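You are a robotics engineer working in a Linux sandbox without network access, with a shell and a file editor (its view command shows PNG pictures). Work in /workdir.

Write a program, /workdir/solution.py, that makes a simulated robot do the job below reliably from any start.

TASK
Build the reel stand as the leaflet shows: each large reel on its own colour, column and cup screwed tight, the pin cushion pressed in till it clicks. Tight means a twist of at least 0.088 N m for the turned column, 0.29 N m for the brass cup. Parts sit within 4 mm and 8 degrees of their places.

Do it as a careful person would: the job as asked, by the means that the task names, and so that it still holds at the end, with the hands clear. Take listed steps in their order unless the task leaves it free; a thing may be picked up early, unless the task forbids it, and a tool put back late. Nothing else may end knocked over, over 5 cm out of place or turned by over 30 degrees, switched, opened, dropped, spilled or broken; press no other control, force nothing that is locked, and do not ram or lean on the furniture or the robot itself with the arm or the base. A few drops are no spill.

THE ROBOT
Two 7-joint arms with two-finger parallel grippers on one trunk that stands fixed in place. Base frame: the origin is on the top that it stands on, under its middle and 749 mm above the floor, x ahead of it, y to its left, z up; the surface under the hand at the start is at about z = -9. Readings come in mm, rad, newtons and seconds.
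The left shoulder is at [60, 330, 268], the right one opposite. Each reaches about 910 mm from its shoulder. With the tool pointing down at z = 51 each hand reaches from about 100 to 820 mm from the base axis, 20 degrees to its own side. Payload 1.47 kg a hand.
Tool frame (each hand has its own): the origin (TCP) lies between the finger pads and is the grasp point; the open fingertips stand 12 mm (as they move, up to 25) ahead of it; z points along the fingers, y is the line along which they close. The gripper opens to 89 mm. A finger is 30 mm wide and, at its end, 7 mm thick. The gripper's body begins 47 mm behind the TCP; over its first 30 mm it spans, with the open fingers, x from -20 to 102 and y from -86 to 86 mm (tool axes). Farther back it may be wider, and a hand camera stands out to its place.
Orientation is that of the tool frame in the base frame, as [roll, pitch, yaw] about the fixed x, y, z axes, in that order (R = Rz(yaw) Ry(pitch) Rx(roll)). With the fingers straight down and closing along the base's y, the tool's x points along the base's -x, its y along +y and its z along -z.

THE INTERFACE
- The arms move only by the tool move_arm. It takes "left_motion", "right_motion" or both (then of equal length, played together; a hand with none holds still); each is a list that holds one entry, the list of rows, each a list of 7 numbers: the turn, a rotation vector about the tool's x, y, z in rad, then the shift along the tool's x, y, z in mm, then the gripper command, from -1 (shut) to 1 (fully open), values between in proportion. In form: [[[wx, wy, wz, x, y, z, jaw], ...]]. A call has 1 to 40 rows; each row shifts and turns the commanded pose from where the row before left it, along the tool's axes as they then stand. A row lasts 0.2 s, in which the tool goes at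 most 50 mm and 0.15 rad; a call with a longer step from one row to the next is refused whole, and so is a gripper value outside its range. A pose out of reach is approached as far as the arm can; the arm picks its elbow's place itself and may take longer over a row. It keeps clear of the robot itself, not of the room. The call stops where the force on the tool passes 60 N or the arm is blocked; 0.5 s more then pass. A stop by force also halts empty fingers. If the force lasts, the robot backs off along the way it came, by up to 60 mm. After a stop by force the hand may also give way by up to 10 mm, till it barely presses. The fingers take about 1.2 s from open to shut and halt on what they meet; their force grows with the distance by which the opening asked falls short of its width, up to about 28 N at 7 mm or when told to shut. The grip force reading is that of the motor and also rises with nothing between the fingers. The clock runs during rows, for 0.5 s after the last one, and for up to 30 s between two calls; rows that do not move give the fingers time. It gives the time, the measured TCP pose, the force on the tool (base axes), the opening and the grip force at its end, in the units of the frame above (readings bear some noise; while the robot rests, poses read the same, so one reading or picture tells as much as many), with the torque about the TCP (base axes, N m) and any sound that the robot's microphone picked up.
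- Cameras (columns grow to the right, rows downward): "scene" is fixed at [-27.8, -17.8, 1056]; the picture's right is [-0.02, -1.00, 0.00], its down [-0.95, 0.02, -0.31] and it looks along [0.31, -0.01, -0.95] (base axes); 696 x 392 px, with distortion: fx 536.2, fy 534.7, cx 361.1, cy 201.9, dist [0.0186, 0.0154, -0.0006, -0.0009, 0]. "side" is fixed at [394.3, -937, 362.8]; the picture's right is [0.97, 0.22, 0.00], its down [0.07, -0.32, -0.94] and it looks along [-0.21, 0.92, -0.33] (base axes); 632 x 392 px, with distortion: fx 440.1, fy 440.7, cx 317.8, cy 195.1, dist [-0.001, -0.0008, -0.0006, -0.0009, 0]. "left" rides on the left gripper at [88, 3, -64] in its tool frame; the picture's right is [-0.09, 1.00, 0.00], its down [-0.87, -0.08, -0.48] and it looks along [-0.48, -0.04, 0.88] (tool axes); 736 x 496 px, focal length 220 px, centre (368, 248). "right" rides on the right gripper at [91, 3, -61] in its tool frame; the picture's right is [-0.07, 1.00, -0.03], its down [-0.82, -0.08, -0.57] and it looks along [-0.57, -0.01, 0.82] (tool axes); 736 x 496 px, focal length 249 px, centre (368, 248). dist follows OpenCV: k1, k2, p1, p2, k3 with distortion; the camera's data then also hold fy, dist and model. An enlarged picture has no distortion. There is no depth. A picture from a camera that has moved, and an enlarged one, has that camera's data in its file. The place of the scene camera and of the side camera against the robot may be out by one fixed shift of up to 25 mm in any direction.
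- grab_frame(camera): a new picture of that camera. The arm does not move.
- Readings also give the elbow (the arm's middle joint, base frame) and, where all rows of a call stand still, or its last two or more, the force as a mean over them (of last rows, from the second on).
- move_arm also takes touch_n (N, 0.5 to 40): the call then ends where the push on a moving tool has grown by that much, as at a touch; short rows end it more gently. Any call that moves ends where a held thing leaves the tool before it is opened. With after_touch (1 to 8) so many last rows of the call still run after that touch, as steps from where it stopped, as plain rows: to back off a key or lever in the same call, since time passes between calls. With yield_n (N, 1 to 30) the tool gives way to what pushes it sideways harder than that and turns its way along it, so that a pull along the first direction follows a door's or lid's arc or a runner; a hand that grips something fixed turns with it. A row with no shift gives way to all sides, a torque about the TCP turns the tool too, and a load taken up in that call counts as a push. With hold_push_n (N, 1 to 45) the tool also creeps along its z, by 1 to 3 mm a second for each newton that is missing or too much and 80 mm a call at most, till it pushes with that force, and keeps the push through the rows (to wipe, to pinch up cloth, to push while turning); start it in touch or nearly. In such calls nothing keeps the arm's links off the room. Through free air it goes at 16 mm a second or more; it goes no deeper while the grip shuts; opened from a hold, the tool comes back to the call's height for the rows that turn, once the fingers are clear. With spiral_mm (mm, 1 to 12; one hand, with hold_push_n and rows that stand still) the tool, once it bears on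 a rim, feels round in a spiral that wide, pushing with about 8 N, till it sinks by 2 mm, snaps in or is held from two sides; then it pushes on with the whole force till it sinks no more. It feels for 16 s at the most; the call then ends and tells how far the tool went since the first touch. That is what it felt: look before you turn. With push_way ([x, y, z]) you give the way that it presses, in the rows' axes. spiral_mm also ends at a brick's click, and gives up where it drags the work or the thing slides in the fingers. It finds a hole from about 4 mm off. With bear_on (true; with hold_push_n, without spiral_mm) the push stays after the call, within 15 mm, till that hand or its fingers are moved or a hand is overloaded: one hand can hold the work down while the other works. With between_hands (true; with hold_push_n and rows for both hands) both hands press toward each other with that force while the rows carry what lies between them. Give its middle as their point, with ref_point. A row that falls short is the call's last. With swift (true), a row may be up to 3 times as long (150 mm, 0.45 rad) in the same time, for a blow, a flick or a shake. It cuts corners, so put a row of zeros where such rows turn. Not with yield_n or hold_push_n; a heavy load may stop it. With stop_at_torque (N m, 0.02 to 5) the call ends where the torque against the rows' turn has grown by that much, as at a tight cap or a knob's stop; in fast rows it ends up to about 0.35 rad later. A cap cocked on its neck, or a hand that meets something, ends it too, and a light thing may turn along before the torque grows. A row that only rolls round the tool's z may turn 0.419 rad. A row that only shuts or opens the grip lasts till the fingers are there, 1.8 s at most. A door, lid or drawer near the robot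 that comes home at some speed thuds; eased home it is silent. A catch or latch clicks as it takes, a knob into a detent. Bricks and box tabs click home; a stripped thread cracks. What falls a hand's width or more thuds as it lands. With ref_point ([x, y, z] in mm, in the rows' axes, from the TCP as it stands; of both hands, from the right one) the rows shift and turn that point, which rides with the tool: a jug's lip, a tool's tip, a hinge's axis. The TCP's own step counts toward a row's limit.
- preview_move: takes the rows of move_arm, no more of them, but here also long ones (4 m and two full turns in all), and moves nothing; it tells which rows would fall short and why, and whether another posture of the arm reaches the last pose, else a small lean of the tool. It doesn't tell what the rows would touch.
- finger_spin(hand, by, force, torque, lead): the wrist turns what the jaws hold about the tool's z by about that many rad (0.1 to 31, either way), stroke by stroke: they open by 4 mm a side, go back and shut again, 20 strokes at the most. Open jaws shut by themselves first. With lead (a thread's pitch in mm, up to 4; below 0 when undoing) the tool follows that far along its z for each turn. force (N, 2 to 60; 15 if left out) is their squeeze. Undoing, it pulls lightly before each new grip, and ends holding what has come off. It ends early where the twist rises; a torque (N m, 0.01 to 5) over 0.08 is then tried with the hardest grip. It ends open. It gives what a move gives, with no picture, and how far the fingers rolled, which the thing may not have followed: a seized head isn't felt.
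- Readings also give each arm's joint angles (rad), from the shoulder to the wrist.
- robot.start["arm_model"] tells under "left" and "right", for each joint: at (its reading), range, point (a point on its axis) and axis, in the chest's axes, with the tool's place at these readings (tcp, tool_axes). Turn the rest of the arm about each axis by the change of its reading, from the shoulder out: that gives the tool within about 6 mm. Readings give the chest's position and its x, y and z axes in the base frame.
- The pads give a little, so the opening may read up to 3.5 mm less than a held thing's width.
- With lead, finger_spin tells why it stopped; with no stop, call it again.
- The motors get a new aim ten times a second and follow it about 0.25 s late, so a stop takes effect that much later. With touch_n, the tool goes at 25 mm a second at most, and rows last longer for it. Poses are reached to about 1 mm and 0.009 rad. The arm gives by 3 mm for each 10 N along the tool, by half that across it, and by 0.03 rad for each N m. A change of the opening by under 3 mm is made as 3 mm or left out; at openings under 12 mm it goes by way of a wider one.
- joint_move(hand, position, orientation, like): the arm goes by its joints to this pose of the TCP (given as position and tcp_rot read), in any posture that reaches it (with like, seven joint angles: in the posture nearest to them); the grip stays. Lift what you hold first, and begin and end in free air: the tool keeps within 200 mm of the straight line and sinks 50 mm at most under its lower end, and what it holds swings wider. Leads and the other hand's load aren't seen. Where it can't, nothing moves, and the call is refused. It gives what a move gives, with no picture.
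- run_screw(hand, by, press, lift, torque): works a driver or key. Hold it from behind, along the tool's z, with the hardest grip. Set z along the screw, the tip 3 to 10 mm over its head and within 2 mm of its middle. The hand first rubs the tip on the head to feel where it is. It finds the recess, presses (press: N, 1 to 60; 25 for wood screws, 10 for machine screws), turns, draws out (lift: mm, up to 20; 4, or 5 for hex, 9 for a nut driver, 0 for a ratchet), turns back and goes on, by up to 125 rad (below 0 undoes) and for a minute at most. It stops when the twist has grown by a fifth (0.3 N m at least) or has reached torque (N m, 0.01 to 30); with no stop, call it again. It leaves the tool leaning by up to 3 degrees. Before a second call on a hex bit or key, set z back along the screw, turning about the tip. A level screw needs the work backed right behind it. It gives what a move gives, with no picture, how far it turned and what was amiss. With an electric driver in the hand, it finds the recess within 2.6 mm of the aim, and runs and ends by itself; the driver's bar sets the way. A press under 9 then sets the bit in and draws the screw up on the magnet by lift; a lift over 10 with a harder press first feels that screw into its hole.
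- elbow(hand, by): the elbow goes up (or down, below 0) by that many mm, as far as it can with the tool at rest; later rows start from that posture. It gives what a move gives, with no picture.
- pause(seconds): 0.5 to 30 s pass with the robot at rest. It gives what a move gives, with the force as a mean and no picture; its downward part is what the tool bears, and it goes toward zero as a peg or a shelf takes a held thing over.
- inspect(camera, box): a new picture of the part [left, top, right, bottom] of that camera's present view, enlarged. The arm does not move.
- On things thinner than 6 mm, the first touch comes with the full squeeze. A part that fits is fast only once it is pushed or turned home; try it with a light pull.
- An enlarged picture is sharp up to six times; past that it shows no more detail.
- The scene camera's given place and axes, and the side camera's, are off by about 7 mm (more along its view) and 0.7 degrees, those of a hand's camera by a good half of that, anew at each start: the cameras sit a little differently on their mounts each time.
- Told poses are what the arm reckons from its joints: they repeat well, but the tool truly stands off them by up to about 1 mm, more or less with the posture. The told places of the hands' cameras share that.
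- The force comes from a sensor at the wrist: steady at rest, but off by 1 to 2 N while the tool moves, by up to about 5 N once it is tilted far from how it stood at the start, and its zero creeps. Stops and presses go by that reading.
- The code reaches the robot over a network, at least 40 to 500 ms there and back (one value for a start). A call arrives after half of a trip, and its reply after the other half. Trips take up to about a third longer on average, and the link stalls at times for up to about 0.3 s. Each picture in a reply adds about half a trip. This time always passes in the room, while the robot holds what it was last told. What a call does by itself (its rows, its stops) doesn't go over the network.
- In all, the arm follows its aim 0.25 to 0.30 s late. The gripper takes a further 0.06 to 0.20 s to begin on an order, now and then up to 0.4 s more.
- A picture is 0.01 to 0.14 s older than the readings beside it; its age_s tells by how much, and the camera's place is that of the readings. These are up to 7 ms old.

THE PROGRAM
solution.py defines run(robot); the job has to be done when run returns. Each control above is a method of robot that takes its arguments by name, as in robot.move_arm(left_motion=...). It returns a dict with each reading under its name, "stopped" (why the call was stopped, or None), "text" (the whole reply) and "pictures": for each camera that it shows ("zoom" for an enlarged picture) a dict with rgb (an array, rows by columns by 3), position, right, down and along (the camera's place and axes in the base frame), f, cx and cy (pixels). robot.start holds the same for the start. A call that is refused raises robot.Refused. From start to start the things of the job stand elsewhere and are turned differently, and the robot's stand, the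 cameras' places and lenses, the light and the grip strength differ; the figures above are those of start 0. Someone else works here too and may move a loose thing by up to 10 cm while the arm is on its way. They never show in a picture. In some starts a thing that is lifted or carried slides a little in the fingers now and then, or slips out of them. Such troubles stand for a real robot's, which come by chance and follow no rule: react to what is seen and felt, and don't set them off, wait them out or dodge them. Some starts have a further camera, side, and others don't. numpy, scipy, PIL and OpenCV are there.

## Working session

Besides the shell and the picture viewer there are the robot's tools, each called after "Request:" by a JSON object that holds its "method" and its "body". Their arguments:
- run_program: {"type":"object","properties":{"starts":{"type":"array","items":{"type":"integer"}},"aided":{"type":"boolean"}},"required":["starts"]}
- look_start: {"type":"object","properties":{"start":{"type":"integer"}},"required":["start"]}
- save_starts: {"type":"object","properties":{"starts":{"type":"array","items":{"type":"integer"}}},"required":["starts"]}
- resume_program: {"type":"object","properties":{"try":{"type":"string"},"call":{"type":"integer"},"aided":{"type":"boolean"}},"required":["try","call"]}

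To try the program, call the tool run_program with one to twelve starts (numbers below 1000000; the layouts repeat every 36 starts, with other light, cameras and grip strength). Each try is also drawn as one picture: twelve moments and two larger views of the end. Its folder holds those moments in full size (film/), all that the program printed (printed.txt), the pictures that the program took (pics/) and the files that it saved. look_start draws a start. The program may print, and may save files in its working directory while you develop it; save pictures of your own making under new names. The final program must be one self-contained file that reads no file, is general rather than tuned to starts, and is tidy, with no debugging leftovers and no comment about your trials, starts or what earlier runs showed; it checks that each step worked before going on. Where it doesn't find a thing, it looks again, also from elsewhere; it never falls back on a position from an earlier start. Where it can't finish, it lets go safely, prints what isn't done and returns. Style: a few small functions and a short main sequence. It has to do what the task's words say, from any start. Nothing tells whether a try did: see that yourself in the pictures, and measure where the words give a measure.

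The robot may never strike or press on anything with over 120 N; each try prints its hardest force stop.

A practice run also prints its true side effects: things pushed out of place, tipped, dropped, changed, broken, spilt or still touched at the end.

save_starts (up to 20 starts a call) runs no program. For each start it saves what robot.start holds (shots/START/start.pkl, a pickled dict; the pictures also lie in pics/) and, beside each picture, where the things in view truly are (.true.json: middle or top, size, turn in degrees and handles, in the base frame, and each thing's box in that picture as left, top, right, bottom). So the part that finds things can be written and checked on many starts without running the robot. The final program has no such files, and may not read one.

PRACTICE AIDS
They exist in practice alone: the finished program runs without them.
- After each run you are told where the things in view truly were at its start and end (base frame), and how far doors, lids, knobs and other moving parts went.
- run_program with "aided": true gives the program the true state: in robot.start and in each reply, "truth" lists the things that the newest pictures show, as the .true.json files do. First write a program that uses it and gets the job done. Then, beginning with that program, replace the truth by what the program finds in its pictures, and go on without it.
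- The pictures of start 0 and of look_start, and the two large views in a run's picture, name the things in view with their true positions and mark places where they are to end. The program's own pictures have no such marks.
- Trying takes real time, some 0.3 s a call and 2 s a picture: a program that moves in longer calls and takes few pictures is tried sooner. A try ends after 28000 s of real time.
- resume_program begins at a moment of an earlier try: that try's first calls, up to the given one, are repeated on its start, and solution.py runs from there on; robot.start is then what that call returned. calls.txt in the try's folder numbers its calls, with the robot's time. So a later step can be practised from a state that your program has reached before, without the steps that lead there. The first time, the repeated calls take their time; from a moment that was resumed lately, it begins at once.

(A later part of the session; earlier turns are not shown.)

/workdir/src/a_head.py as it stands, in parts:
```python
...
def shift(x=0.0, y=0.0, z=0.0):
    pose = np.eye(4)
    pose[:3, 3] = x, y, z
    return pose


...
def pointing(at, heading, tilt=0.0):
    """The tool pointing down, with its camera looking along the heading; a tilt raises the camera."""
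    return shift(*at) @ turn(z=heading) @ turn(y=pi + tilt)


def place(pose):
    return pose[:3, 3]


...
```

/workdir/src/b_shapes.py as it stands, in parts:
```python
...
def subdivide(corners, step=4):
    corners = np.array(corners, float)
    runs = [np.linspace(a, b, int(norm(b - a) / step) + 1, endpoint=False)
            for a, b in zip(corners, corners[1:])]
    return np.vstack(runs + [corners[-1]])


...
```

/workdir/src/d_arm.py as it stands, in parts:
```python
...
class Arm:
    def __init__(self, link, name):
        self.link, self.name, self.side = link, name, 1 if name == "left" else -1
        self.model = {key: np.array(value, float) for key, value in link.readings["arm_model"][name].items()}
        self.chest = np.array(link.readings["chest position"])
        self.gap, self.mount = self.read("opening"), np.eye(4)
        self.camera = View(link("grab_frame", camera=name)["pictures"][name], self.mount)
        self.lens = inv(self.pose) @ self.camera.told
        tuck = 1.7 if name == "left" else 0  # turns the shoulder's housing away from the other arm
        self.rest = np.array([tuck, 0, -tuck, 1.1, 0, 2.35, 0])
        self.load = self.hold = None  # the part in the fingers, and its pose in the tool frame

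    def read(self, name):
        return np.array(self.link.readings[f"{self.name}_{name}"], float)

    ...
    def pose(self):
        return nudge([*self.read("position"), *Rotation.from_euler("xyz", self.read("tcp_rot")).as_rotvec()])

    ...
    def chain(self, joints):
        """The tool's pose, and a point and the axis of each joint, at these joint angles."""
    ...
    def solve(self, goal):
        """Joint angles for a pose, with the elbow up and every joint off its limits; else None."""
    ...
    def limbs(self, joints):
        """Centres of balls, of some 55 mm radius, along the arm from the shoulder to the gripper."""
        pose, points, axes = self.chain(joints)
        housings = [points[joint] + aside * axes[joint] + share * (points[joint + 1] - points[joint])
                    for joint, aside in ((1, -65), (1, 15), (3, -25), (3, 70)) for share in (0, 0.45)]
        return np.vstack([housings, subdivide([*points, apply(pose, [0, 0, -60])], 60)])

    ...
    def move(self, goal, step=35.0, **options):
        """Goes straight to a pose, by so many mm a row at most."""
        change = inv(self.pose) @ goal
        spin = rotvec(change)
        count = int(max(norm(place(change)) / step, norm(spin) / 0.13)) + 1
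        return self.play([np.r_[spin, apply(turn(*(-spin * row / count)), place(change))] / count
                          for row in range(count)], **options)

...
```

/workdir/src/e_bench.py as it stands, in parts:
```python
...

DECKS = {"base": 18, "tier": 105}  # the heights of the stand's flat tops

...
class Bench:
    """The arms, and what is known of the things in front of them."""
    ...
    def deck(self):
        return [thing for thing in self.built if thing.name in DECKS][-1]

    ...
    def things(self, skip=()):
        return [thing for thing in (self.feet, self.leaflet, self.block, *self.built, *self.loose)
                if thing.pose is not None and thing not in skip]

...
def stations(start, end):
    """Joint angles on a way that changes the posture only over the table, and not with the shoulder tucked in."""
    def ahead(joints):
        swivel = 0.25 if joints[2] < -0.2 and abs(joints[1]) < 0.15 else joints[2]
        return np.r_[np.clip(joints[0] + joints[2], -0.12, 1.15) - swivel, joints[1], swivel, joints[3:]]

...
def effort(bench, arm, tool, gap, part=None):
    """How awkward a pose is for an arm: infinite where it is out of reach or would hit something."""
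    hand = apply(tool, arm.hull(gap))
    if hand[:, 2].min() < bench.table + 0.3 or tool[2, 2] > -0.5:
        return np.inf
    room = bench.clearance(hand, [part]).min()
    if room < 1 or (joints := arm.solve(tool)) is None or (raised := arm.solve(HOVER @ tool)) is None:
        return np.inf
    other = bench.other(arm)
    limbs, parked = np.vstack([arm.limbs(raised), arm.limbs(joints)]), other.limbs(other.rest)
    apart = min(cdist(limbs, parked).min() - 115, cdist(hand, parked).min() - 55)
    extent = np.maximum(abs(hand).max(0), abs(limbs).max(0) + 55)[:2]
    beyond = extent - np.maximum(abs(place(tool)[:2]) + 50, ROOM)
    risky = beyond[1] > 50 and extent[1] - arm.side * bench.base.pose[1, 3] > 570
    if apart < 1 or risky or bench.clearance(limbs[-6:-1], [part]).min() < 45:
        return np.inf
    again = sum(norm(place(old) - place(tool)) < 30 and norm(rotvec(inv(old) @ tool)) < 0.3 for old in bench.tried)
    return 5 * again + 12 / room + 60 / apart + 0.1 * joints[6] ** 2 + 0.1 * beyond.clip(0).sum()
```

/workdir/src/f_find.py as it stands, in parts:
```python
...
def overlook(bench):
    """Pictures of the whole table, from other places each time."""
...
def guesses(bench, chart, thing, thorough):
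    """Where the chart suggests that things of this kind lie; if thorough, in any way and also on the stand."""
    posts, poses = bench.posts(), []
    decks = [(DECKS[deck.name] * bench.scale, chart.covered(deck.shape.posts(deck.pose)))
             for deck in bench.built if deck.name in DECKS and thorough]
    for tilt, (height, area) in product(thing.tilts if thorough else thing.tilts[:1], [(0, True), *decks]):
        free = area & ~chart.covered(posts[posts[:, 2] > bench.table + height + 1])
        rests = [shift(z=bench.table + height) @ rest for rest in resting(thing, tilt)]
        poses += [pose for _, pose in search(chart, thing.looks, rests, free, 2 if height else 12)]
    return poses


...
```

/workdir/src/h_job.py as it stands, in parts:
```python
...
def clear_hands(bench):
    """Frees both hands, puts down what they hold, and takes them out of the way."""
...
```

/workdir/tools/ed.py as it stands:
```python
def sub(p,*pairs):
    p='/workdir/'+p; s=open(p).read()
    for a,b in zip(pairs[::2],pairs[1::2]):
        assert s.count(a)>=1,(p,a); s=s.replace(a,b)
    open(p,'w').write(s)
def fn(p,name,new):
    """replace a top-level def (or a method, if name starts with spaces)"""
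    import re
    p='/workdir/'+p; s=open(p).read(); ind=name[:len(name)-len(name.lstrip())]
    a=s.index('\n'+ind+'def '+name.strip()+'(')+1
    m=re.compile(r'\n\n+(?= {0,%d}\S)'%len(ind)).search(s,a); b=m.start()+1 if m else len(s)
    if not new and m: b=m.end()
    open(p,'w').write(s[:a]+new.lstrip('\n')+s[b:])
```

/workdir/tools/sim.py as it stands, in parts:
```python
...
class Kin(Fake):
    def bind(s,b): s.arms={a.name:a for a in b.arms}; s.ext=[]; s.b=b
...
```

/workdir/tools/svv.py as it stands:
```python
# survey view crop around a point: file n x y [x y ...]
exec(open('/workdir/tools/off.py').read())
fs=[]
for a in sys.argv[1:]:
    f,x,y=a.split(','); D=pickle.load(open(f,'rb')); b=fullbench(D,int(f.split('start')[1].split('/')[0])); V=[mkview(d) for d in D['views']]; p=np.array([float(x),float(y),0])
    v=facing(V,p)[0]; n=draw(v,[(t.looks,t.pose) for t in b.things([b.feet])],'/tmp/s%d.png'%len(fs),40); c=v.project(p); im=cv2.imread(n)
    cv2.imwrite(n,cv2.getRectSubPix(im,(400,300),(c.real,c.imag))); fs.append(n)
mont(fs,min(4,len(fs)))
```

Request:
{"method": "run_program", "body": {"starts": [248,213,184], "aided": true}}

```text
start 248: the program ran to its end; ended at 72 s after 42 calls; force stops 0; side effects: none; picture: runs/038_start248/film.png
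truly, at the start (base frame, mm): reel stand base middle [279.0, 170.0, 20.0], turned -7.0 degrees; large red reel middle [486.0, 315.0, 15.0], turned 3.0 degrees; large yellow reel middle [420.0, 149.0, 15.0], turned -117.0 degrees; large green reel middle [426.0, 295.0, 15.0], turned 15.0 degrees; large blue reel middle [398.0, 75.0, 15.0], turned 5.0 degrees; large pink reel middle [481.0, 69.0, 15.0], turned -82.0 degrees; upper tier middle [197.0, -52.0, 7.0], turned 85.0 degrees; brass pin middle [385.0, -38.0, 20.0], turned 39.0 degrees; small white reel middle [192.0, -202.0, 8.0], turned 166.0 degrees; brass pin middle [374.0, -72.0, 20.0], turned -22.0 degrees; small white reel middle [369.0, 310.0, 8.0], turned 109.0 degrees; brass pin middle [363.0, -106.0, 20.0], turned -141.0 degrees; small white reel middle [304.0, -182.0, 8.0], turned -131.0 degrees; brass pin middle [352.0, -140.0, 20.0], turned 16.0 degrees; small white reel middle [459.0, -43.0, 8.0], turned 119.0 degrees; turned column middle [273.0, 339.0, 8.0], turned 180.0 degrees
truly, at the end (base frame, mm): reel stand base middle [279.0, 170.0, 20.0], turned -7.0 degrees; large red reel middle [486.0, 315.0, 15.0], turned 3.0 degrees; large yellow reel middle [420.0, 149.0, 15.0], turned -117.0 degrees; large green reel middle [426.0, 295.0, 15.0], turned 15.0 degrees; large blue reel middle [398.0, 75.0, 15.0], turned 5.0 degrees; large pink reel middle [481.0, 69.0, 15.0], turned -82.0 degrees; upper tier middle [197.0, -52.0, 7.0], turned 85.0 degrees; brass pin middle [385.0, -38.0, 20.0], turned 39.0 degrees; small white reel middle [192.0, -202.0, 8.0], turned 166.0 degrees; brass pin middle [374.0, -72.0, 20.0], turned -22.0 degrees; small white reel middle [369.0, 310.0, 8.0],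 turned 109.0 degrees; brass pin middle [363.0, -106.0, 20.0], turned -141.0 degrees; small white reel middle [304.0, -182.0, 8.0], turned -131.0 degrees; brass pin middle [352.0, -140.0, 20.0], turned 16.0 degrees; small white reel middle [459.0, -43.0, 8.0], turned 119.0 degrees; turned column middle [273.0, 339.0, 8.0], turned 180.0 degrees
[-3.05  3.05 -3.05  3.05] [ 1.5  -0.02 -1.47  1.1  -0.02  2.35  0.02]
1.3 [-0.32  0.    0.33  1.1 ] 454 [ -3. 312.  -3. 312.  75. 334.  75. 334.]
1.7 [ 1.55 -0.03 -1.52  1.1 ] 454 [ -4. 338.  -4. 338.  75. 328.  75. 328.]
2.0 [-0.32 -0.01  0.32  1.11] 454 [  1. 357.   1. 357.  74. 324.  74. 324.]
2.3 [-0.32  0.    0.32  1.1 ] 454 [ 12. 373.  12. 373.  71. 320.  71. 320.]

start 213: the program ran to its end; ended at 62 s after 40 calls; force stops 0; side effects: none; picture: runs/038_start213/film.png
truly, at the start (base frame, mm): reel stand base middle [271.0, -73.0, 25.0], turned -101.0 degrees; large red reel middle [337.0, 144.0, 20.0], turned 91.0 degrees; large yellow reel middle [325.0, 241.0, 20.0], turned 102.0 degrees; large green reel middle [274.0, -381.0, 20.0], turned -21.0 degrees; large blue reel middle [432.0, -141.0, 20.0], turned -26.0 degrees; large pink reel middle [219.0, 174.0, 20.0], turned 120.0 degrees; upper tier middle [213.0, -256.0, 12.0], turned 70.0 degrees; brass pin middle [423.0, -246.0, 25.0], turned 69.0 degrees; small white reel middle [482.0, -200.0, 13.0], turned -73.0 degrees; brass pin middle [418.0, -281.0, 25.0], turned -135.0 degrees; small white reel middle [151.0, 94.0, 13.0], turned 127.0 degrees; brass pin middle [413.0, -316.0, 25.0], turned -145.0 degrees; small white reel middle [53.0, 226.0, 13.0], turned -162.0 degrees; brass pin middle [408.0, -351.0, 25.0], turned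 -53.0 degrees; small white reel middle [174.0, -463.0, 13.0], turned -3.0 degrees; turned column middle [428.0, -10.0, 13.0], turned 178.0 degrees
truly, at the end (base frame, mm): reel stand base middle [271.0, -73.0, 25.0], turned -101.0 degrees; large red reel middle [337.0, 144.0, 20.0], turned 91.0 degrees; large yellow reel middle [325.0, 241.0, 20.0], turned 102.0 degrees; large green reel middle [274.0, -381.0, 20.0], turned -21.0 degrees; large blue reel middle [432.0, -141.0, 20.0], turned -26.0 degrees; large pink reel middle [219.0, 174.0, 20.0], turned 120.0 degrees; upper tier middle [213.0, -256.0, 12.0], turned 70.0 degrees; brass pin middle [423.0, -246.0, 25.0], turned 69.0 degrees; small white reel middle [482.0, -200.0, 13.0], turned -73.0 degrees; brass pin middle [418.0, -281.0, 25.0], turned -135.0 degrees; small white reel middle [151.0, 94.0, 13.0], turned 127.0 degrees; brass pin middle [413.0, -316.0, 25.0], turned -145.0 degrees; small white reel middle [53.0, 226.0, 13.0], turned -162.0 degrees; brass pin middle [408.0, -351.0, 25.0], turned -53.0 degrees; small white reel middle [174.0, -463.0, 13.0], turned -3.0 degrees; turned column middle [428.0, -10.0, 13.0], turned 178.0 degrees
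[-3.05  3.05 -3.05  3.05] [ 0.01  0.   -0.    1.1  -0.    2.35  0.  ]
1.3 [-0.32  0.    0.32  1.1 ] 455 [ -3. 313.  -3. 313.  74. 334.  74. 334.]
1.7 [-0.32 -0.    0.32  1.1 ] 455 [ -4. 338.  -4. 338.  75. 328.  75. 328.]
2.0 [-0.32  0.    0.32  1.1 ] 455 [  1. 357.   1. 357.  74. 324.  74. 324.]
2.3 [-0.32 -0.    0.32  1.1 ] 455 [ 12. 373.  12. 373.  71. 320.  71. 320.]

start 184: the program ran to its end; ended at 59 s after 41 calls; force stops 0; side effects: none; picture: runs/038_start184/film.png
truly, at the start (base frame, mm): reel stand base middle [182.0, 133.0, 23.0], turned 154.0 degrees; large red reel middle [72.0, -71.0, 18.0], turned 32.0 degrees; large yellow reel middle [151.0, 518.0, 18.0], turned 35.0 degrees; large green reel middle [386.0, -205.0, 18.0], turned 32.0 degrees; large blue reel middle [120.0, -123.0, 18.0], turned 95.0 degrees; large pink reel middle [446.0, 376.0, 18.0], turned 145.0 degrees; upper tier middle [308.0, -117.0, 9.0], turned -82.0 degrees; brass pin middle [241.0, 451.0, 23.0], turned 50.0 degrees; small white reel middle [345.0, 190.0, 10.0], turned -152.0 degrees; brass pin middle [235.0, 415.0, 23.0], turned 82.0 degrees; small white reel middle [92.0, 251.0, 10.0], turned -77.0 degrees; brass pin middle [228.0, 379.0, 23.0], turned -73.0 degrees; small white reel middle [360.0, 61.0, 10.0], turned 10.0 degrees; brass pin middle [222.0, 343.0, 23.0], turned -156.0 degrees; small white reel middle [258.0, -209.0, 10.0], turned -100.0 degrees; turned column middle [417.0, -96.0, 10.0], turned -87.0 degrees
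truly, at the end (base frame, mm): reel stand base middle [182.0, 133.0, 23.0], turned 154.0 degrees; large red reel middle [72.0, -71.0, 18.0], turned 32.0 degrees; large yellow reel middle [151.0, 518.0, 18.0], turned 35.0 degrees; large green reel middle [386.0, -205.0, 18.0], turned 32.0 degrees; large blue reel middle [120.0, -123.0, 18.0], turned 95.0 degrees; large pink reel middle [446.0, 376.0, 18.0], turned 145.0 degrees; upper tier middle [308.0, -117.0, 9.0], turned -82.0 degrees; brass pin middle [241.0, 451.0, 23.0], turned 50.0 degrees; small white reel middle [345.0, 190.0, 10.0], turned -152.0 degrees; brass pin middle [235.0, 415.0, 23.0], turned 82.0 degrees; small white reel middle [92.0, 251.0, 10.0], turned -77.0 degrees; brass pin middle [228.0, 379.0, 23.0], turned -73.0 degrees; small white reel middle [360.0, 61.0, 10.0], turned 10.0 degrees; brass pin middle [222.0, 343.0, 23.0], turned -156.0 degrees; small white reel middle [258.0, -209.0, 10.0], turned -100.0 degrees; turned column middle [417.0, -96.0, 10.0], turned -87.0 degrees
[-3.05  3.05 -3.05  3.05] [-0.14  0.    0.14  1.1  -0.    2.35  0.  ]
1.3 [-0.32 -0.    0.32  1.1 ] 455 [ -3. 313.  -3. 313.  74. 334.  74. 334.]
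1.7 [-0.32  0.    0.32  1.1 ] 455 [ -4. 338.  -4. 338.  75. 328.  75. 328.]
2.0 [-0.32  0.    0.32  1.1 ] 455 [  1. 357.   1. 357.  74. 324.  74. 324.]
2.3 [-0.32 -0.    0.32  1.1 ] 455 [ 12. 373.  12. 373.  71. 320.  71. 320.]
```

```bash
cd /workdir && cat > dev/diag.py <<'E'

def run(robot):
    np.set_printoptions(precision=2, suppress=True, linewidth=200)
    b = Bench(robot)
    sw = Arm.swing
    def swing(a, j):
        sw(a, j); print(a.name[0], j[:4], '->', a.read('joint angles')[:4], 'err %.1f' % norm(place(a.chain(a.read('joint angles'))[0] - a.pose)))
    for arm in b.arms:
        arm.move(shift(min(0, 420 - arm.pose[0, 3]), 0, max(0, 300 - arm.pose[2, 3])) @ arm.pose)
    clear_hands(b)
    Arm.swing = swing
    a = b.arms[0]
    for j in ([-.25,0,.25,1.3],[1.7,0,-1.7,1.1],[-.25,0,.25,1.3],[1.7,.1,-1.7,1.1],[-.25,0,.25,1.3],[1.3,-.1,-1.3,1.1],[-.25,0,.25,1.3],[2.1,0,-2.1,1.1],[-.25,0,.25,1.3],[.5,0,-.5,1.2],[1.1,0,-1.1,1.15],[1.7,0,-1.7,1.1]):
        a.swing(np.r_[j, 0, 2.35, 0])
    print(b.link.told[-1])
E
tools/mk dev/diag.py
```

```text
1402 /workdir/solution.py
```

Request:
{"method": "run_program", "body": {"starts": [213], "aided": true}}

```text
start 213: the program ran to its end; ended at 49 s after 28 calls; force stops 0; side effects: none; picture: runs/039_start213/film.png
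truly, at the start (base frame, mm): reel stand base middle [271.0, -73.0, 25.0], turned -101.0 degrees; large red reel middle [337.0, 144.0, 20.0], turned 91.0 degrees; large yellow reel middle [325.0, 241.0, 20.0], turned 102.0 degrees; large green reel middle [274.0, -381.0, 20.0], turned -21.0 degrees; large blue reel middle [432.0, -141.0, 20.0], turned -26.0 degrees; large pink reel middle [219.0, 174.0, 20.0], turned 120.0 degrees; upper tier middle [213.0, -256.0, 12.0], turned 70.0 degrees; brass pin middle [423.0, -246.0, 25.0], turned 69.0 degrees; small white reel middle [482.0, -200.0, 13.0], turned -73.0 degrees; brass pin middle [418.0, -281.0, 25.0], turned -135.0 degrees; small white reel middle [151.0, 94.0, 13.0], turned 127.0 degrees; brass pin middle [413.0, -316.0, 25.0], turned -145.0 degrees; small white reel middle [53.0, 226.0, 13.0], turned -162.0 degrees; brass pin middle [408.0, -351.0, 25.0], turned -53.0 degrees; small white reel middle [174.0, -463.0, 13.0], turned -3.0 degrees; turned column middle [428.0, -10.0, 13.0], turned 178.0 degrees
truly, at the end (base frame, mm): reel stand base middle [271.0, -73.0, 25.0], turned -101.0 degrees; large red reel middle [337.0, 144.0, 20.0], turned 91.0 degrees; large yellow reel middle [325.0, 241.0, 20.0], turned 102.0 degrees; large green reel middle [274.0, -381.0, 20.0], turned -21.0 degrees; large blue reel middle [432.0, -141.0, 20.0], turned -26.0 degrees; large pink reel middle [219.0, 174.0, 20.0], turned 120.0 degrees; upper tier middle [213.0, -256.0, 12.0], turned 70.0 degrees; brass pin middle [423.0, -246.0, 25.0], turned 69.0 degrees; small white reel middle [482.0, -200.0, 13.0], turned -73.0 degrees; brass pin middle [418.0, -281.0, 25.0], turned -135.0 degrees; small white reel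 middle [151.0, 94.0, 13.0], turned 127.0 degrees; brass pin middle [413.0, -316.0, 25.0], turned -145.0 degrees; small white reel middle [53.0, 226.0, 13.0], turned -162.0 degrees; brass pin middle [408.0, -351.0, 25.0], turned -53.0 degrees; small white reel middle [174.0, -463.0, 13.0], turned -3.0 degrees; turned column middle [428.0, -10.0, 13.0], turned 178.0 degrees
l [-0.25  0.    0.25  1.3 ] -> [-0.09  0.    0.09  1.29] err 0.6
l [ 1.7  0.  -1.7  1.1] -> [-0.09  0.    0.09  1.1 ] err 0.4
l [-0.25  0.    0.25  1.3 ] -> [-0.09  0.    0.09  1.3 ] err 0.3
l [ 1.7  0.1 -1.7  1.1] -> [ 1.69  0.13 -1.73  1.1 ] err 0.4
l [-0.25  0.    0.25  1.3 ] -> [ 0.21 -0.   -0.21  1.3 ] err 0.6
l [ 1.3 -0.1 -1.3  1.1] -> [ 1.21 -0.08 -1.25  1.1 ] err 0.3
l [-0.25  0.    0.25  1.3 ] -> [ 0.34 -0.   -0.34  1.3 ] err 0.9
l [ 2.1  0.  -2.1  1.1] -> [ 0.34  0.   -0.33  1.1 ] err 0.4
l [-0.25  0.    0.25  1.3 ] -> [ 0.33  0.   -0.33  1.3 ] err 0.2
l [ 0.5  0.  -0.5  1.2] -> [ 0.33  0.   -0.33  1.2 ] err 0.3
l [ 1.1   0.   -1.1   1.15] -> [ 0.33  0.   -0.33  1.15] err 0.5
l [ 1.7  0.  -1.7  1.1] -> [ 0.32  0.01 -0.33  1.09] err 0.6
time: 48.6
left_position: [380.0, 330.0, 527.4]
left_tcp_rot: [3.14, 0.313, -0.002]
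left_force: [0.0, 0.2, -0.2]
left_ft_torque: [-0.04, 0.01, 0.01]
left_opening: 88.8
left_finger_force: 0.1
left_joint angles: [0.321, 0.005, -0.325, 1.093, 0.002, 2.356, -0.003]
left_elbow: [114.1, 329.9, 560.8]
right_position: [379.8, -330.0, 527.3]
right_tcp_rot: [-3.14, 0.307, 0.002]
right_force: [-0.3, 0.1, -0.2]
right_ft_torque: [-0.01, -0.05, -0.01]
right_opening: 88.8
right_finger_force: 0.0
right_joint angles: [-0.105, -0.002, 0.105, 1.101, 0.0, 2.349, -0.002]
right_elbow: [111.8, -329.9, 561.0]
chest position: [-0.0, 0.1, 268.1]
chest axes: [[1.0, 0.0, 0.0], [0.0, 1.0, 0.0], [0.0, 0.0, 1.0]]
```

```bash
cd /workdir && python3 - <<'E'
exec(open('/workdir/tools/ed.py').read())
sub('src/e_bench.py', "swivel = 0.25 if joints[2] < -0.2 and abs(joints[1]) < 0.15 else joints[2]", "swivel = 0.25 if joints[2] < -0.2 - abs(joints[1]) else joints[2]")
sub('src/d_arm.py', """        tuck = 1.7 if name == "left" else 0  # turns the shoulder's housing away from the other arm
        self.rest = np.array([tuck, 0, -tuck, 1.1, 0, 2.35, 0])""", """        shoulder = (1.7, 0.1, -1.7) if name == "left" else (0, 0, 0)  # with its housing away from the other arm
        self.rest = np.array([*shoulder, 1.1, 0, 2.35, 0])""")
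E
cat > /tmp/t1.py <<'E'
import sys; sys.argv=['x']
exec(open('/workdir/tools/sim.py').read())
Arm.look=lambda *a,**k:None
for n in range(36):
    F=Kin(n); b=Bench(F); F.bind(b)
    try:
        for arm in b.arms: arm.move(shift(min(0, 420 - arm.pose[0, 3]), 0, max(0, 300 - arm.pose[2, 3])) @ arm.pose)
        e0=max(F.ext);F.ext.clear()
        clear_hands(b); e1=max(F.ext);F.ext.clear()
        for k in range(6 if n<2 else 1): overlook(b); clear_hands(b)
        print(n,int(e0),int(e1),int(max(F.ext)),end=' | ')
    except Failed as e: print(n,e)
print(b.arms[0].pose)
E
python3 /tmp/t1.py
```

```text
0 418 448 464 | 1 548 548 464 | 2 468 468 464 | 3 560 560 464 | 4 713 718 464 | 5 535 535 464 | 6 545 545 464 | 7 421 448 464 | 8 528 528 464 | 9 551 551 464 | 10 554 554 464 | 11 520 520 464 | 12 516 521 464 | 13 474 474 464 | 14 588 588 464 | 15 531 536 464 | 16 397 448 464 | 17 502 507 464 | 18 513 513 464 | 19 573 578 464 | 20 644 644 464 | 21 498 498 464 | 22 472 472 464 | 23 602 602 464 | 24 396 448 464 | 25 398 448 464 | 26 587 587 464 | 27 544 549 464 | 28 552 552 464 | 29 475 475 464 | 30 407 448 464 | 31 539 544 464 | 32 485 485 464 | 33 518 518 464 | 34 451 451 464 | 35 408 448 464 | [[  0.96   0.    -0.29 376.77]
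 [  0.03  -1.     0.09 304.2 ]
 [ -0.29  -0.1   -0.95 530.05]
 [  0.     0.     0.     1.  ]]
```

```bash
cd /workdir && W=330 tools/lg 247 'PART pin' 70 | cut -c1-330; ls runs/035_start247 | grep -v '^v0[0-5]'
```

```text
806 PART pin t 1563.5 cpu 231
806 FAILED in hover no hand can get at the pin q 0.95
   x2
812   done clear_hands
841 survey base [256.2  20.    5.5] block [ 379 -133    8]; pin [ 382 -179   23]; small [119 -35  12]; small [169 240  12]; small [ 75 148  12]; small [ 362 -378   12]; cushi [ 416 -235   12] cpu 256
844   hover the pin right [ 382.2 -179.2   47.9] tilt 0.00 rank 0 cost 4.1 of 412 (0,)
845 FAILED in locate the pin is not where it was seen q 0.33
852   done clear_hands
882 survey base [256.   20.    5.8] block [ 379 -132    8]; pin None; small [119 -34  12]; small [168 240  12]; small [ 77 148  12]; small [ 361 -379   12]; cushi [ 415 -235   12] cpu 285
889   done clear_hands
919 survey base [256.1  20.    5.5] block [ 379 -133    8]; pin [ 382 -178   23]; small [119 -34  12]; small [168 241  12]; small [ 75 149  12]; small [ 362 -378   12]; cushi [ 416 -235   12] cpu 308
926   hover the cushion left [ 415.8 -235.2   33. ] tilt 0.00 rank 0 cost 3.5 of 413 (0,)
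927    locate cushion l q 0.97 at [ 414.5 -234.9   -1.8] moved [-1.3  0.3] -2.3
931    took 40.3 of 40.2 off [-0.4  0.1 -0.1]
935   hover a free spot left [ 392.5 -276.1   33.1] tilt 0.00 rank 0 cost -102.1 of 67 ()
936       l p [392.2, -276.5, 33.1] j7 0.044 F [0.3, 0.3, 0.9] Tz 0.0 o 40.3 g 25.9   touch
938   done set_down
938   done make_room
946   hover the pin right [ 382.3 -178.    47.9] tilt 0.00 rank 0 cost 4.1 of 410 (0,)
947 FAILED in locate the pin is not where it was seen q 0.34
954   done clear_hands
984 survey base [256.4  20.    5.3] block [ 379 -133    8]; pin [ 381 -148   23]; small [119 -33  12]; small [168 240  12]; small [ 76 148  12]; small [ 362 -378   12]; cushi [ 394 -278   12] cpu 343
987   hover the pin right [ 381.1 -147.6   47.9] tilt 0.00 rank 0 cost 4.1 of 405 (0,)
988 FAILED in locate the pin is not where it was seen q 0.35
995   done clear_hands
1025 survey base [255.8  20.    5.4] block [ 378 -133    8]; pin None; small [119 -34  12]; small [168 240  12]; small [ 75 148  12]; small [ 361 -378   12]; cushi [ 394 -277   12] cpu 370
1031   done clear_hands
1060 survey base [256.   20.1   5.2] block [ 379 -133    8]; pin [ 381 -117   23]; small [119 -34  12]; small [169 239  12]; small [ 76 148  12]; small [ 363 -381   12]; cushi [ 394 -277   12] cpu 390
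1063   hover the pin right [ 380.8 -116.6   47.9] tilt 0.00 rank 0 cost 4.1 of 382 (0,)
1064 FAILED in locate the pin is not where it was seen q 0.36
1064 FAILED in add_part the pin could not be fitted q 0.36
   x2
1071   done clear_hands
calls.txt
film
film.png
log.txt
pics
printed.txt
solution.py
sv1.pkl
sv10.pkl
sv11.pkl
sv2.pkl
sv3.pkl
sv4.pkl
sv5.pkl
sv6.pkl
sv7.pkl
sv8.pkl
sv9.pkl
v0607_locate.pkl
v0613_locate.pkl
v0615_seated.pkl
v0623_locate.pkl
v0634_locate.pkl
v0640_locate.pkl
v0642_seated.pkl
v0646_locate.pkl
v0697_locate_bad.pkl
v0741_locate_bad.pkl
v0787_locate.pkl
v0798_locate.pkl
v0804_locate.pkl
v0806_seated.pkl
v0845_locate_bad.pkl
v0927_locate.pkl
v0947_locate_bad.pkl
v0988_locate_bad.pkl
v1064_locate_bad.pkl
```

```bash
cd /workdir && cat > /tmp/t1.py <<'E'
import sys; sys.argv=['x']
exec(open('/workdir/tools/sim.py').read())
np.set_printoptions(precision=2,suppress=True,linewidth=200)
F=Kin(0); b=Bench(F); F.bind(b); a=b.arms[0]
sp=lambda q:int(abs(a.limbs(q)[:,1]).max()+55)
for r in ([1.7,.1,-1.7],[1.69,.13,-1.73],[1.75,.1,-1.7],[1.75,.13,-1.73]):
    r=np.r_[r,1.1,0,2.35,0]
    j=a.solve(pointing((330,a.side*345,400),pi,0)); h=a.solve(a.chain(r)[0])
    print(r[:3],place(a.chain(r)[0]),[sp(q) for q in subdivide(stations(r,j),0.15)[::2]],h[:4],[sp(q) for q in np.linspace(h,r,6)])
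E
python3 /tmp/t1.py; W=330 tools/lg 247 'PART pin' 24 2; python3 tools/svv.py runs/035_start247/sv5.pkl,370,-135
```

```text
[ 1.7  0.1 -1.7] [376.79 303.79 530.09] [425, 425, 426, 428, 432, 436, 441, 447, 453, 460, 459, 450, 443, 438, 434, 433] [-0.25 -0.01  0.38  1.1 ] [446, 448, 444, 438, 430, 425]
[ 1.69  0.13 -1.73] [375.85 308.66 531.65] [418, 418, 420, 423, 427, 433, 440, 450, 460, 470, 468, 456, 447, 439, 434, 433] [-0.25 -0.01  0.38  1.1 ] [446, 448, 444, 435, 425, 418]
[ 1.75  0.1  -1.7 ] [375.09 287.99 530.09] [422, 422, 423, 425, 428, 432, 437, 443, 448, 454, 454, 446, 440, 437, 434, 433] [-0.25 -0.01  0.43  1.1 ] [443, 445, 441, 435, 427, 422]
[ 1.75  0.13 -1.73] [374.02 289.77 531.65] [415, 415, 416, 419, 423, 428, 435, 442, 450, 458, 458, 450, 443, 438, 434, 433] [-0.25 -0.01  0.44  1.1 ] [442, 444, 440, 432, 422, 415]
642 PART pin t 1218.1 cpu 147
645   hover the pin left [ 378.2 -149.6   47.9] tilt 0.00 rank 0 cost 4.2 of 403 (0,)
646    locate pin l q 0.95 at [ 377.5 -149.5    2.9] moved [-0.6  0. ] -7.8
650    took 6.5 of 6.4 off [-0.2 -0.1  0. ]
652     ['heard: thud']
652       l p [377.4, -148.5, 241.2] j7 -0.157 F [0.2, -0.3, -0.4] Tz 0.0 o 0.0 g 22.4   the held thing left the tool
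652 FAILED in glide stopped in row 4 (left hand): the held thing left the tool; the commanded pose is now the measured one left [213.5  16.4 200.1] [ 0. -0. -1.]
652 FAILED in hover stopped in row 4 (left hand): the held thing left the tool; the commanded pose is now the measured one q 0.95
652 FAILED in insert stopped in row 4 (left hand): the held thing left the tool; the commanded pose is now the measured one q 0.95
659   done clear_hands
689 survey base [256.1  20.3   5.2] block [ 379 -132    8]; pin [ 386 -152   23]; pin [ 379 -183   23]; small [119 -34  12]; small [168 240  12]; small [ 77 149  12]; small [ 361 -379   12]; cushi [ 416 -236   12] cpu 172
696   hover the pin left [ 385.6 -151.8   47.9] tilt 0.00 rank 0 cost 4.2 of 391 (0,)
697 FAILED in locate the pin is not where it was seen q 0.29
704   done clear_hands
734 survey base [256.1  20.    5.3] block [ 379 -132    8]; pin [ 381 -114   23]; pin [ 379 -183   23]; small [119 -34  12]; small [168 240  12]; small [ 75 148  12]; small [ 361 -379   12]; cushi [ 416 -235   12] cpu 199
740   hover the pin left [ 380.9 -114.    47.9] tilt 0.00 rank 0 cost 4.2 of 381 (0,)
741 FAILED in locate the pin is not where it was seen q 0.18
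748   done clear_hands
779 survey base [256.1  20.1   5.2] block [ 378 -132    8]; pin [ 379 -183   23]; pin [296 -24  18]T89; small [119 -33  12]; small [168 241  12]; small [ 77 148  12]; small [ 363 -379   12]; cushi [ 416 -235   12] cpu 226
786   hover the pin left [ 379.3 -183.1   47.9] tilt 0.00 rank 0 cost 4.2 of 422 (0,)
787    locate pin l q 0.95 at [ 378.5 -183.3    2.9] moved [-0.9 -0.2] 7.0
791    took 6.5 of 6.4 off [-0.5  0.1  0.3]
796   hover the pin's place left [214.6  16.5 129.8] tilt 0.00 rank 0 cost 2.3 of 6 ()
797    hold pin TRUE brass pin d [-0.1 -0.5  0.5] tilt 0 x [ 1. -0. -0.]
```

View /tmp/m1.png

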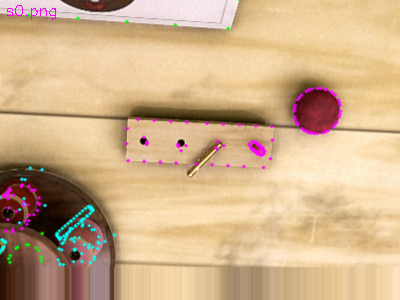

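```bash
cd /workdir && python3 - <<'E'
exec(open('/workdir/tools/ed.py').read())
sub('src/e_bench.py', 'DECKS = {"base": 18, "tier": 105}  # the heights of the stand\'s flat tops', 'DECKS = {"base": 18, "tier": 105, "block": 20}  # the heights of flat tops',
 "if room < 1 or (joints", "if room < 0.5 or (joints")
sub('src/d_arm.py', "shoulder = (1.7, 0.1, -1.7)", "shoulder = (1.8, 0.1, -1.7)")
sub('src/f_find.py', "for deck in bench.built if deck.name in DECKS and thorough]", "for deck in bench.things() if deck.name in DECKS and thorough]", "in any way and also on the stand.", "in any way and on any flat top.")
E
cat tools/tf dev/drops.py; for i in 3 5 6; do tools/tf runs/035_start247/sv$i.pkl; done; grep -l "left the tool" runs/0[1-3]*/log.txt | while read f; do echo $f $(grep -B40 "  the held thing left" $f | grep PART | tail -1 | cut -d' ' -f3,4) $(grep "  the held thing left" $f | cut -c1-50); done
```

```text
export OMP_NUM_THREADS=1 OPENBLAS_NUM_THREADS=1; cd /workdir; printf '%s\n' "$@" | xargs -P2 -n1 python3 tools/tfind.py | sort

# ---- practice only: let go of some parts on the way, to exercise the recovery
_swing = Arm.swing; _dropped = set()
def swing(self, joints):
    b = _S['bench']
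    if self.load and self.load.name not in _dropped:
        rng = _S.setdefault('rng', np.random.default_rng(int(abs(b.base.pose[0, 3]) * 1000)))
        if rng.random() < {'column': .12, 'tier': .2, 'cup': .35, 'cushion': .35}.get(self.load.name, .2):
            _dropped.add(self.load.name); now = self.read('joint angles')
            _swing(self, now + rng.uniform(.1, .9) * (joints - now)); LOG('DROP', self.load.name, place(self.pose))
            self.grip(self.read('opening') + 12); self.grip(0); raise Failed('dropped for practice')
    _swing(self, joints)
Arm.swing = swing
rt247/sv3 16s block 77 > 34 | pin 91(379,-182,23) 87(365,-135,20)L > 63(262,-39,18)L | cushi 97 > 42 | small 89 86 84 82 > 48
rt247/sv5 16s block 75 > 34 | pin 92(379,-183,23) 75(364,-139,20)L > 64(507,639,1)L | cushi 97 > 42 | small 90 85 84 79 > 40
rt247/sv6 16s block 71 > 35 | pin 88(365,-138,20)L > 68(516,639,1)L | cushi 96 > 40 | small 89 87 82 81 > 49
runs/020_start144/log.txt small reel 200 l p [316.9, 203.6, 209.5] j7 -0.349 F [- 592 r p [341.6, 4.1, 206.0] j7 -0.208 F [-1.
runs/020_start146/log.txt large reel 310 l p [274.8, 525.8, 200.0] j7 -1.963 F [-
runs/020_start150/log.txt pin t 102 l p [377.4, -205.6, 91.4] j7 -0.579 F [0 529 l p [395.6, 181.7, 244.5] j7 0.538 F [0.
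runs/024_start160/log.txt large reel 453 l p [332.4, 245.5, 110.8] j7 0.688 F [-1
runs/024_start165/log.txt small reel 947 r p [191.8, -464.8, 102.1] j7 -0.429 F [
runs/028_start242/log.txt tier t 524 r p [260.2, -212.2, 109.0] j7 0.415 F [-
runs/035_start199/log.txt cup t 406 l p [302.6, 119.9, 201.4] j7 -0.255 F [0
runs/035_start247/log.txt pin t 652 l p [377.4, -148.5, 241.2] j7 -0.157 F [
```

```bash
cd /workdir && tools/mk dev/hooks.py dev/drops.py
```

```text
1489 /workdir/solution.py
```

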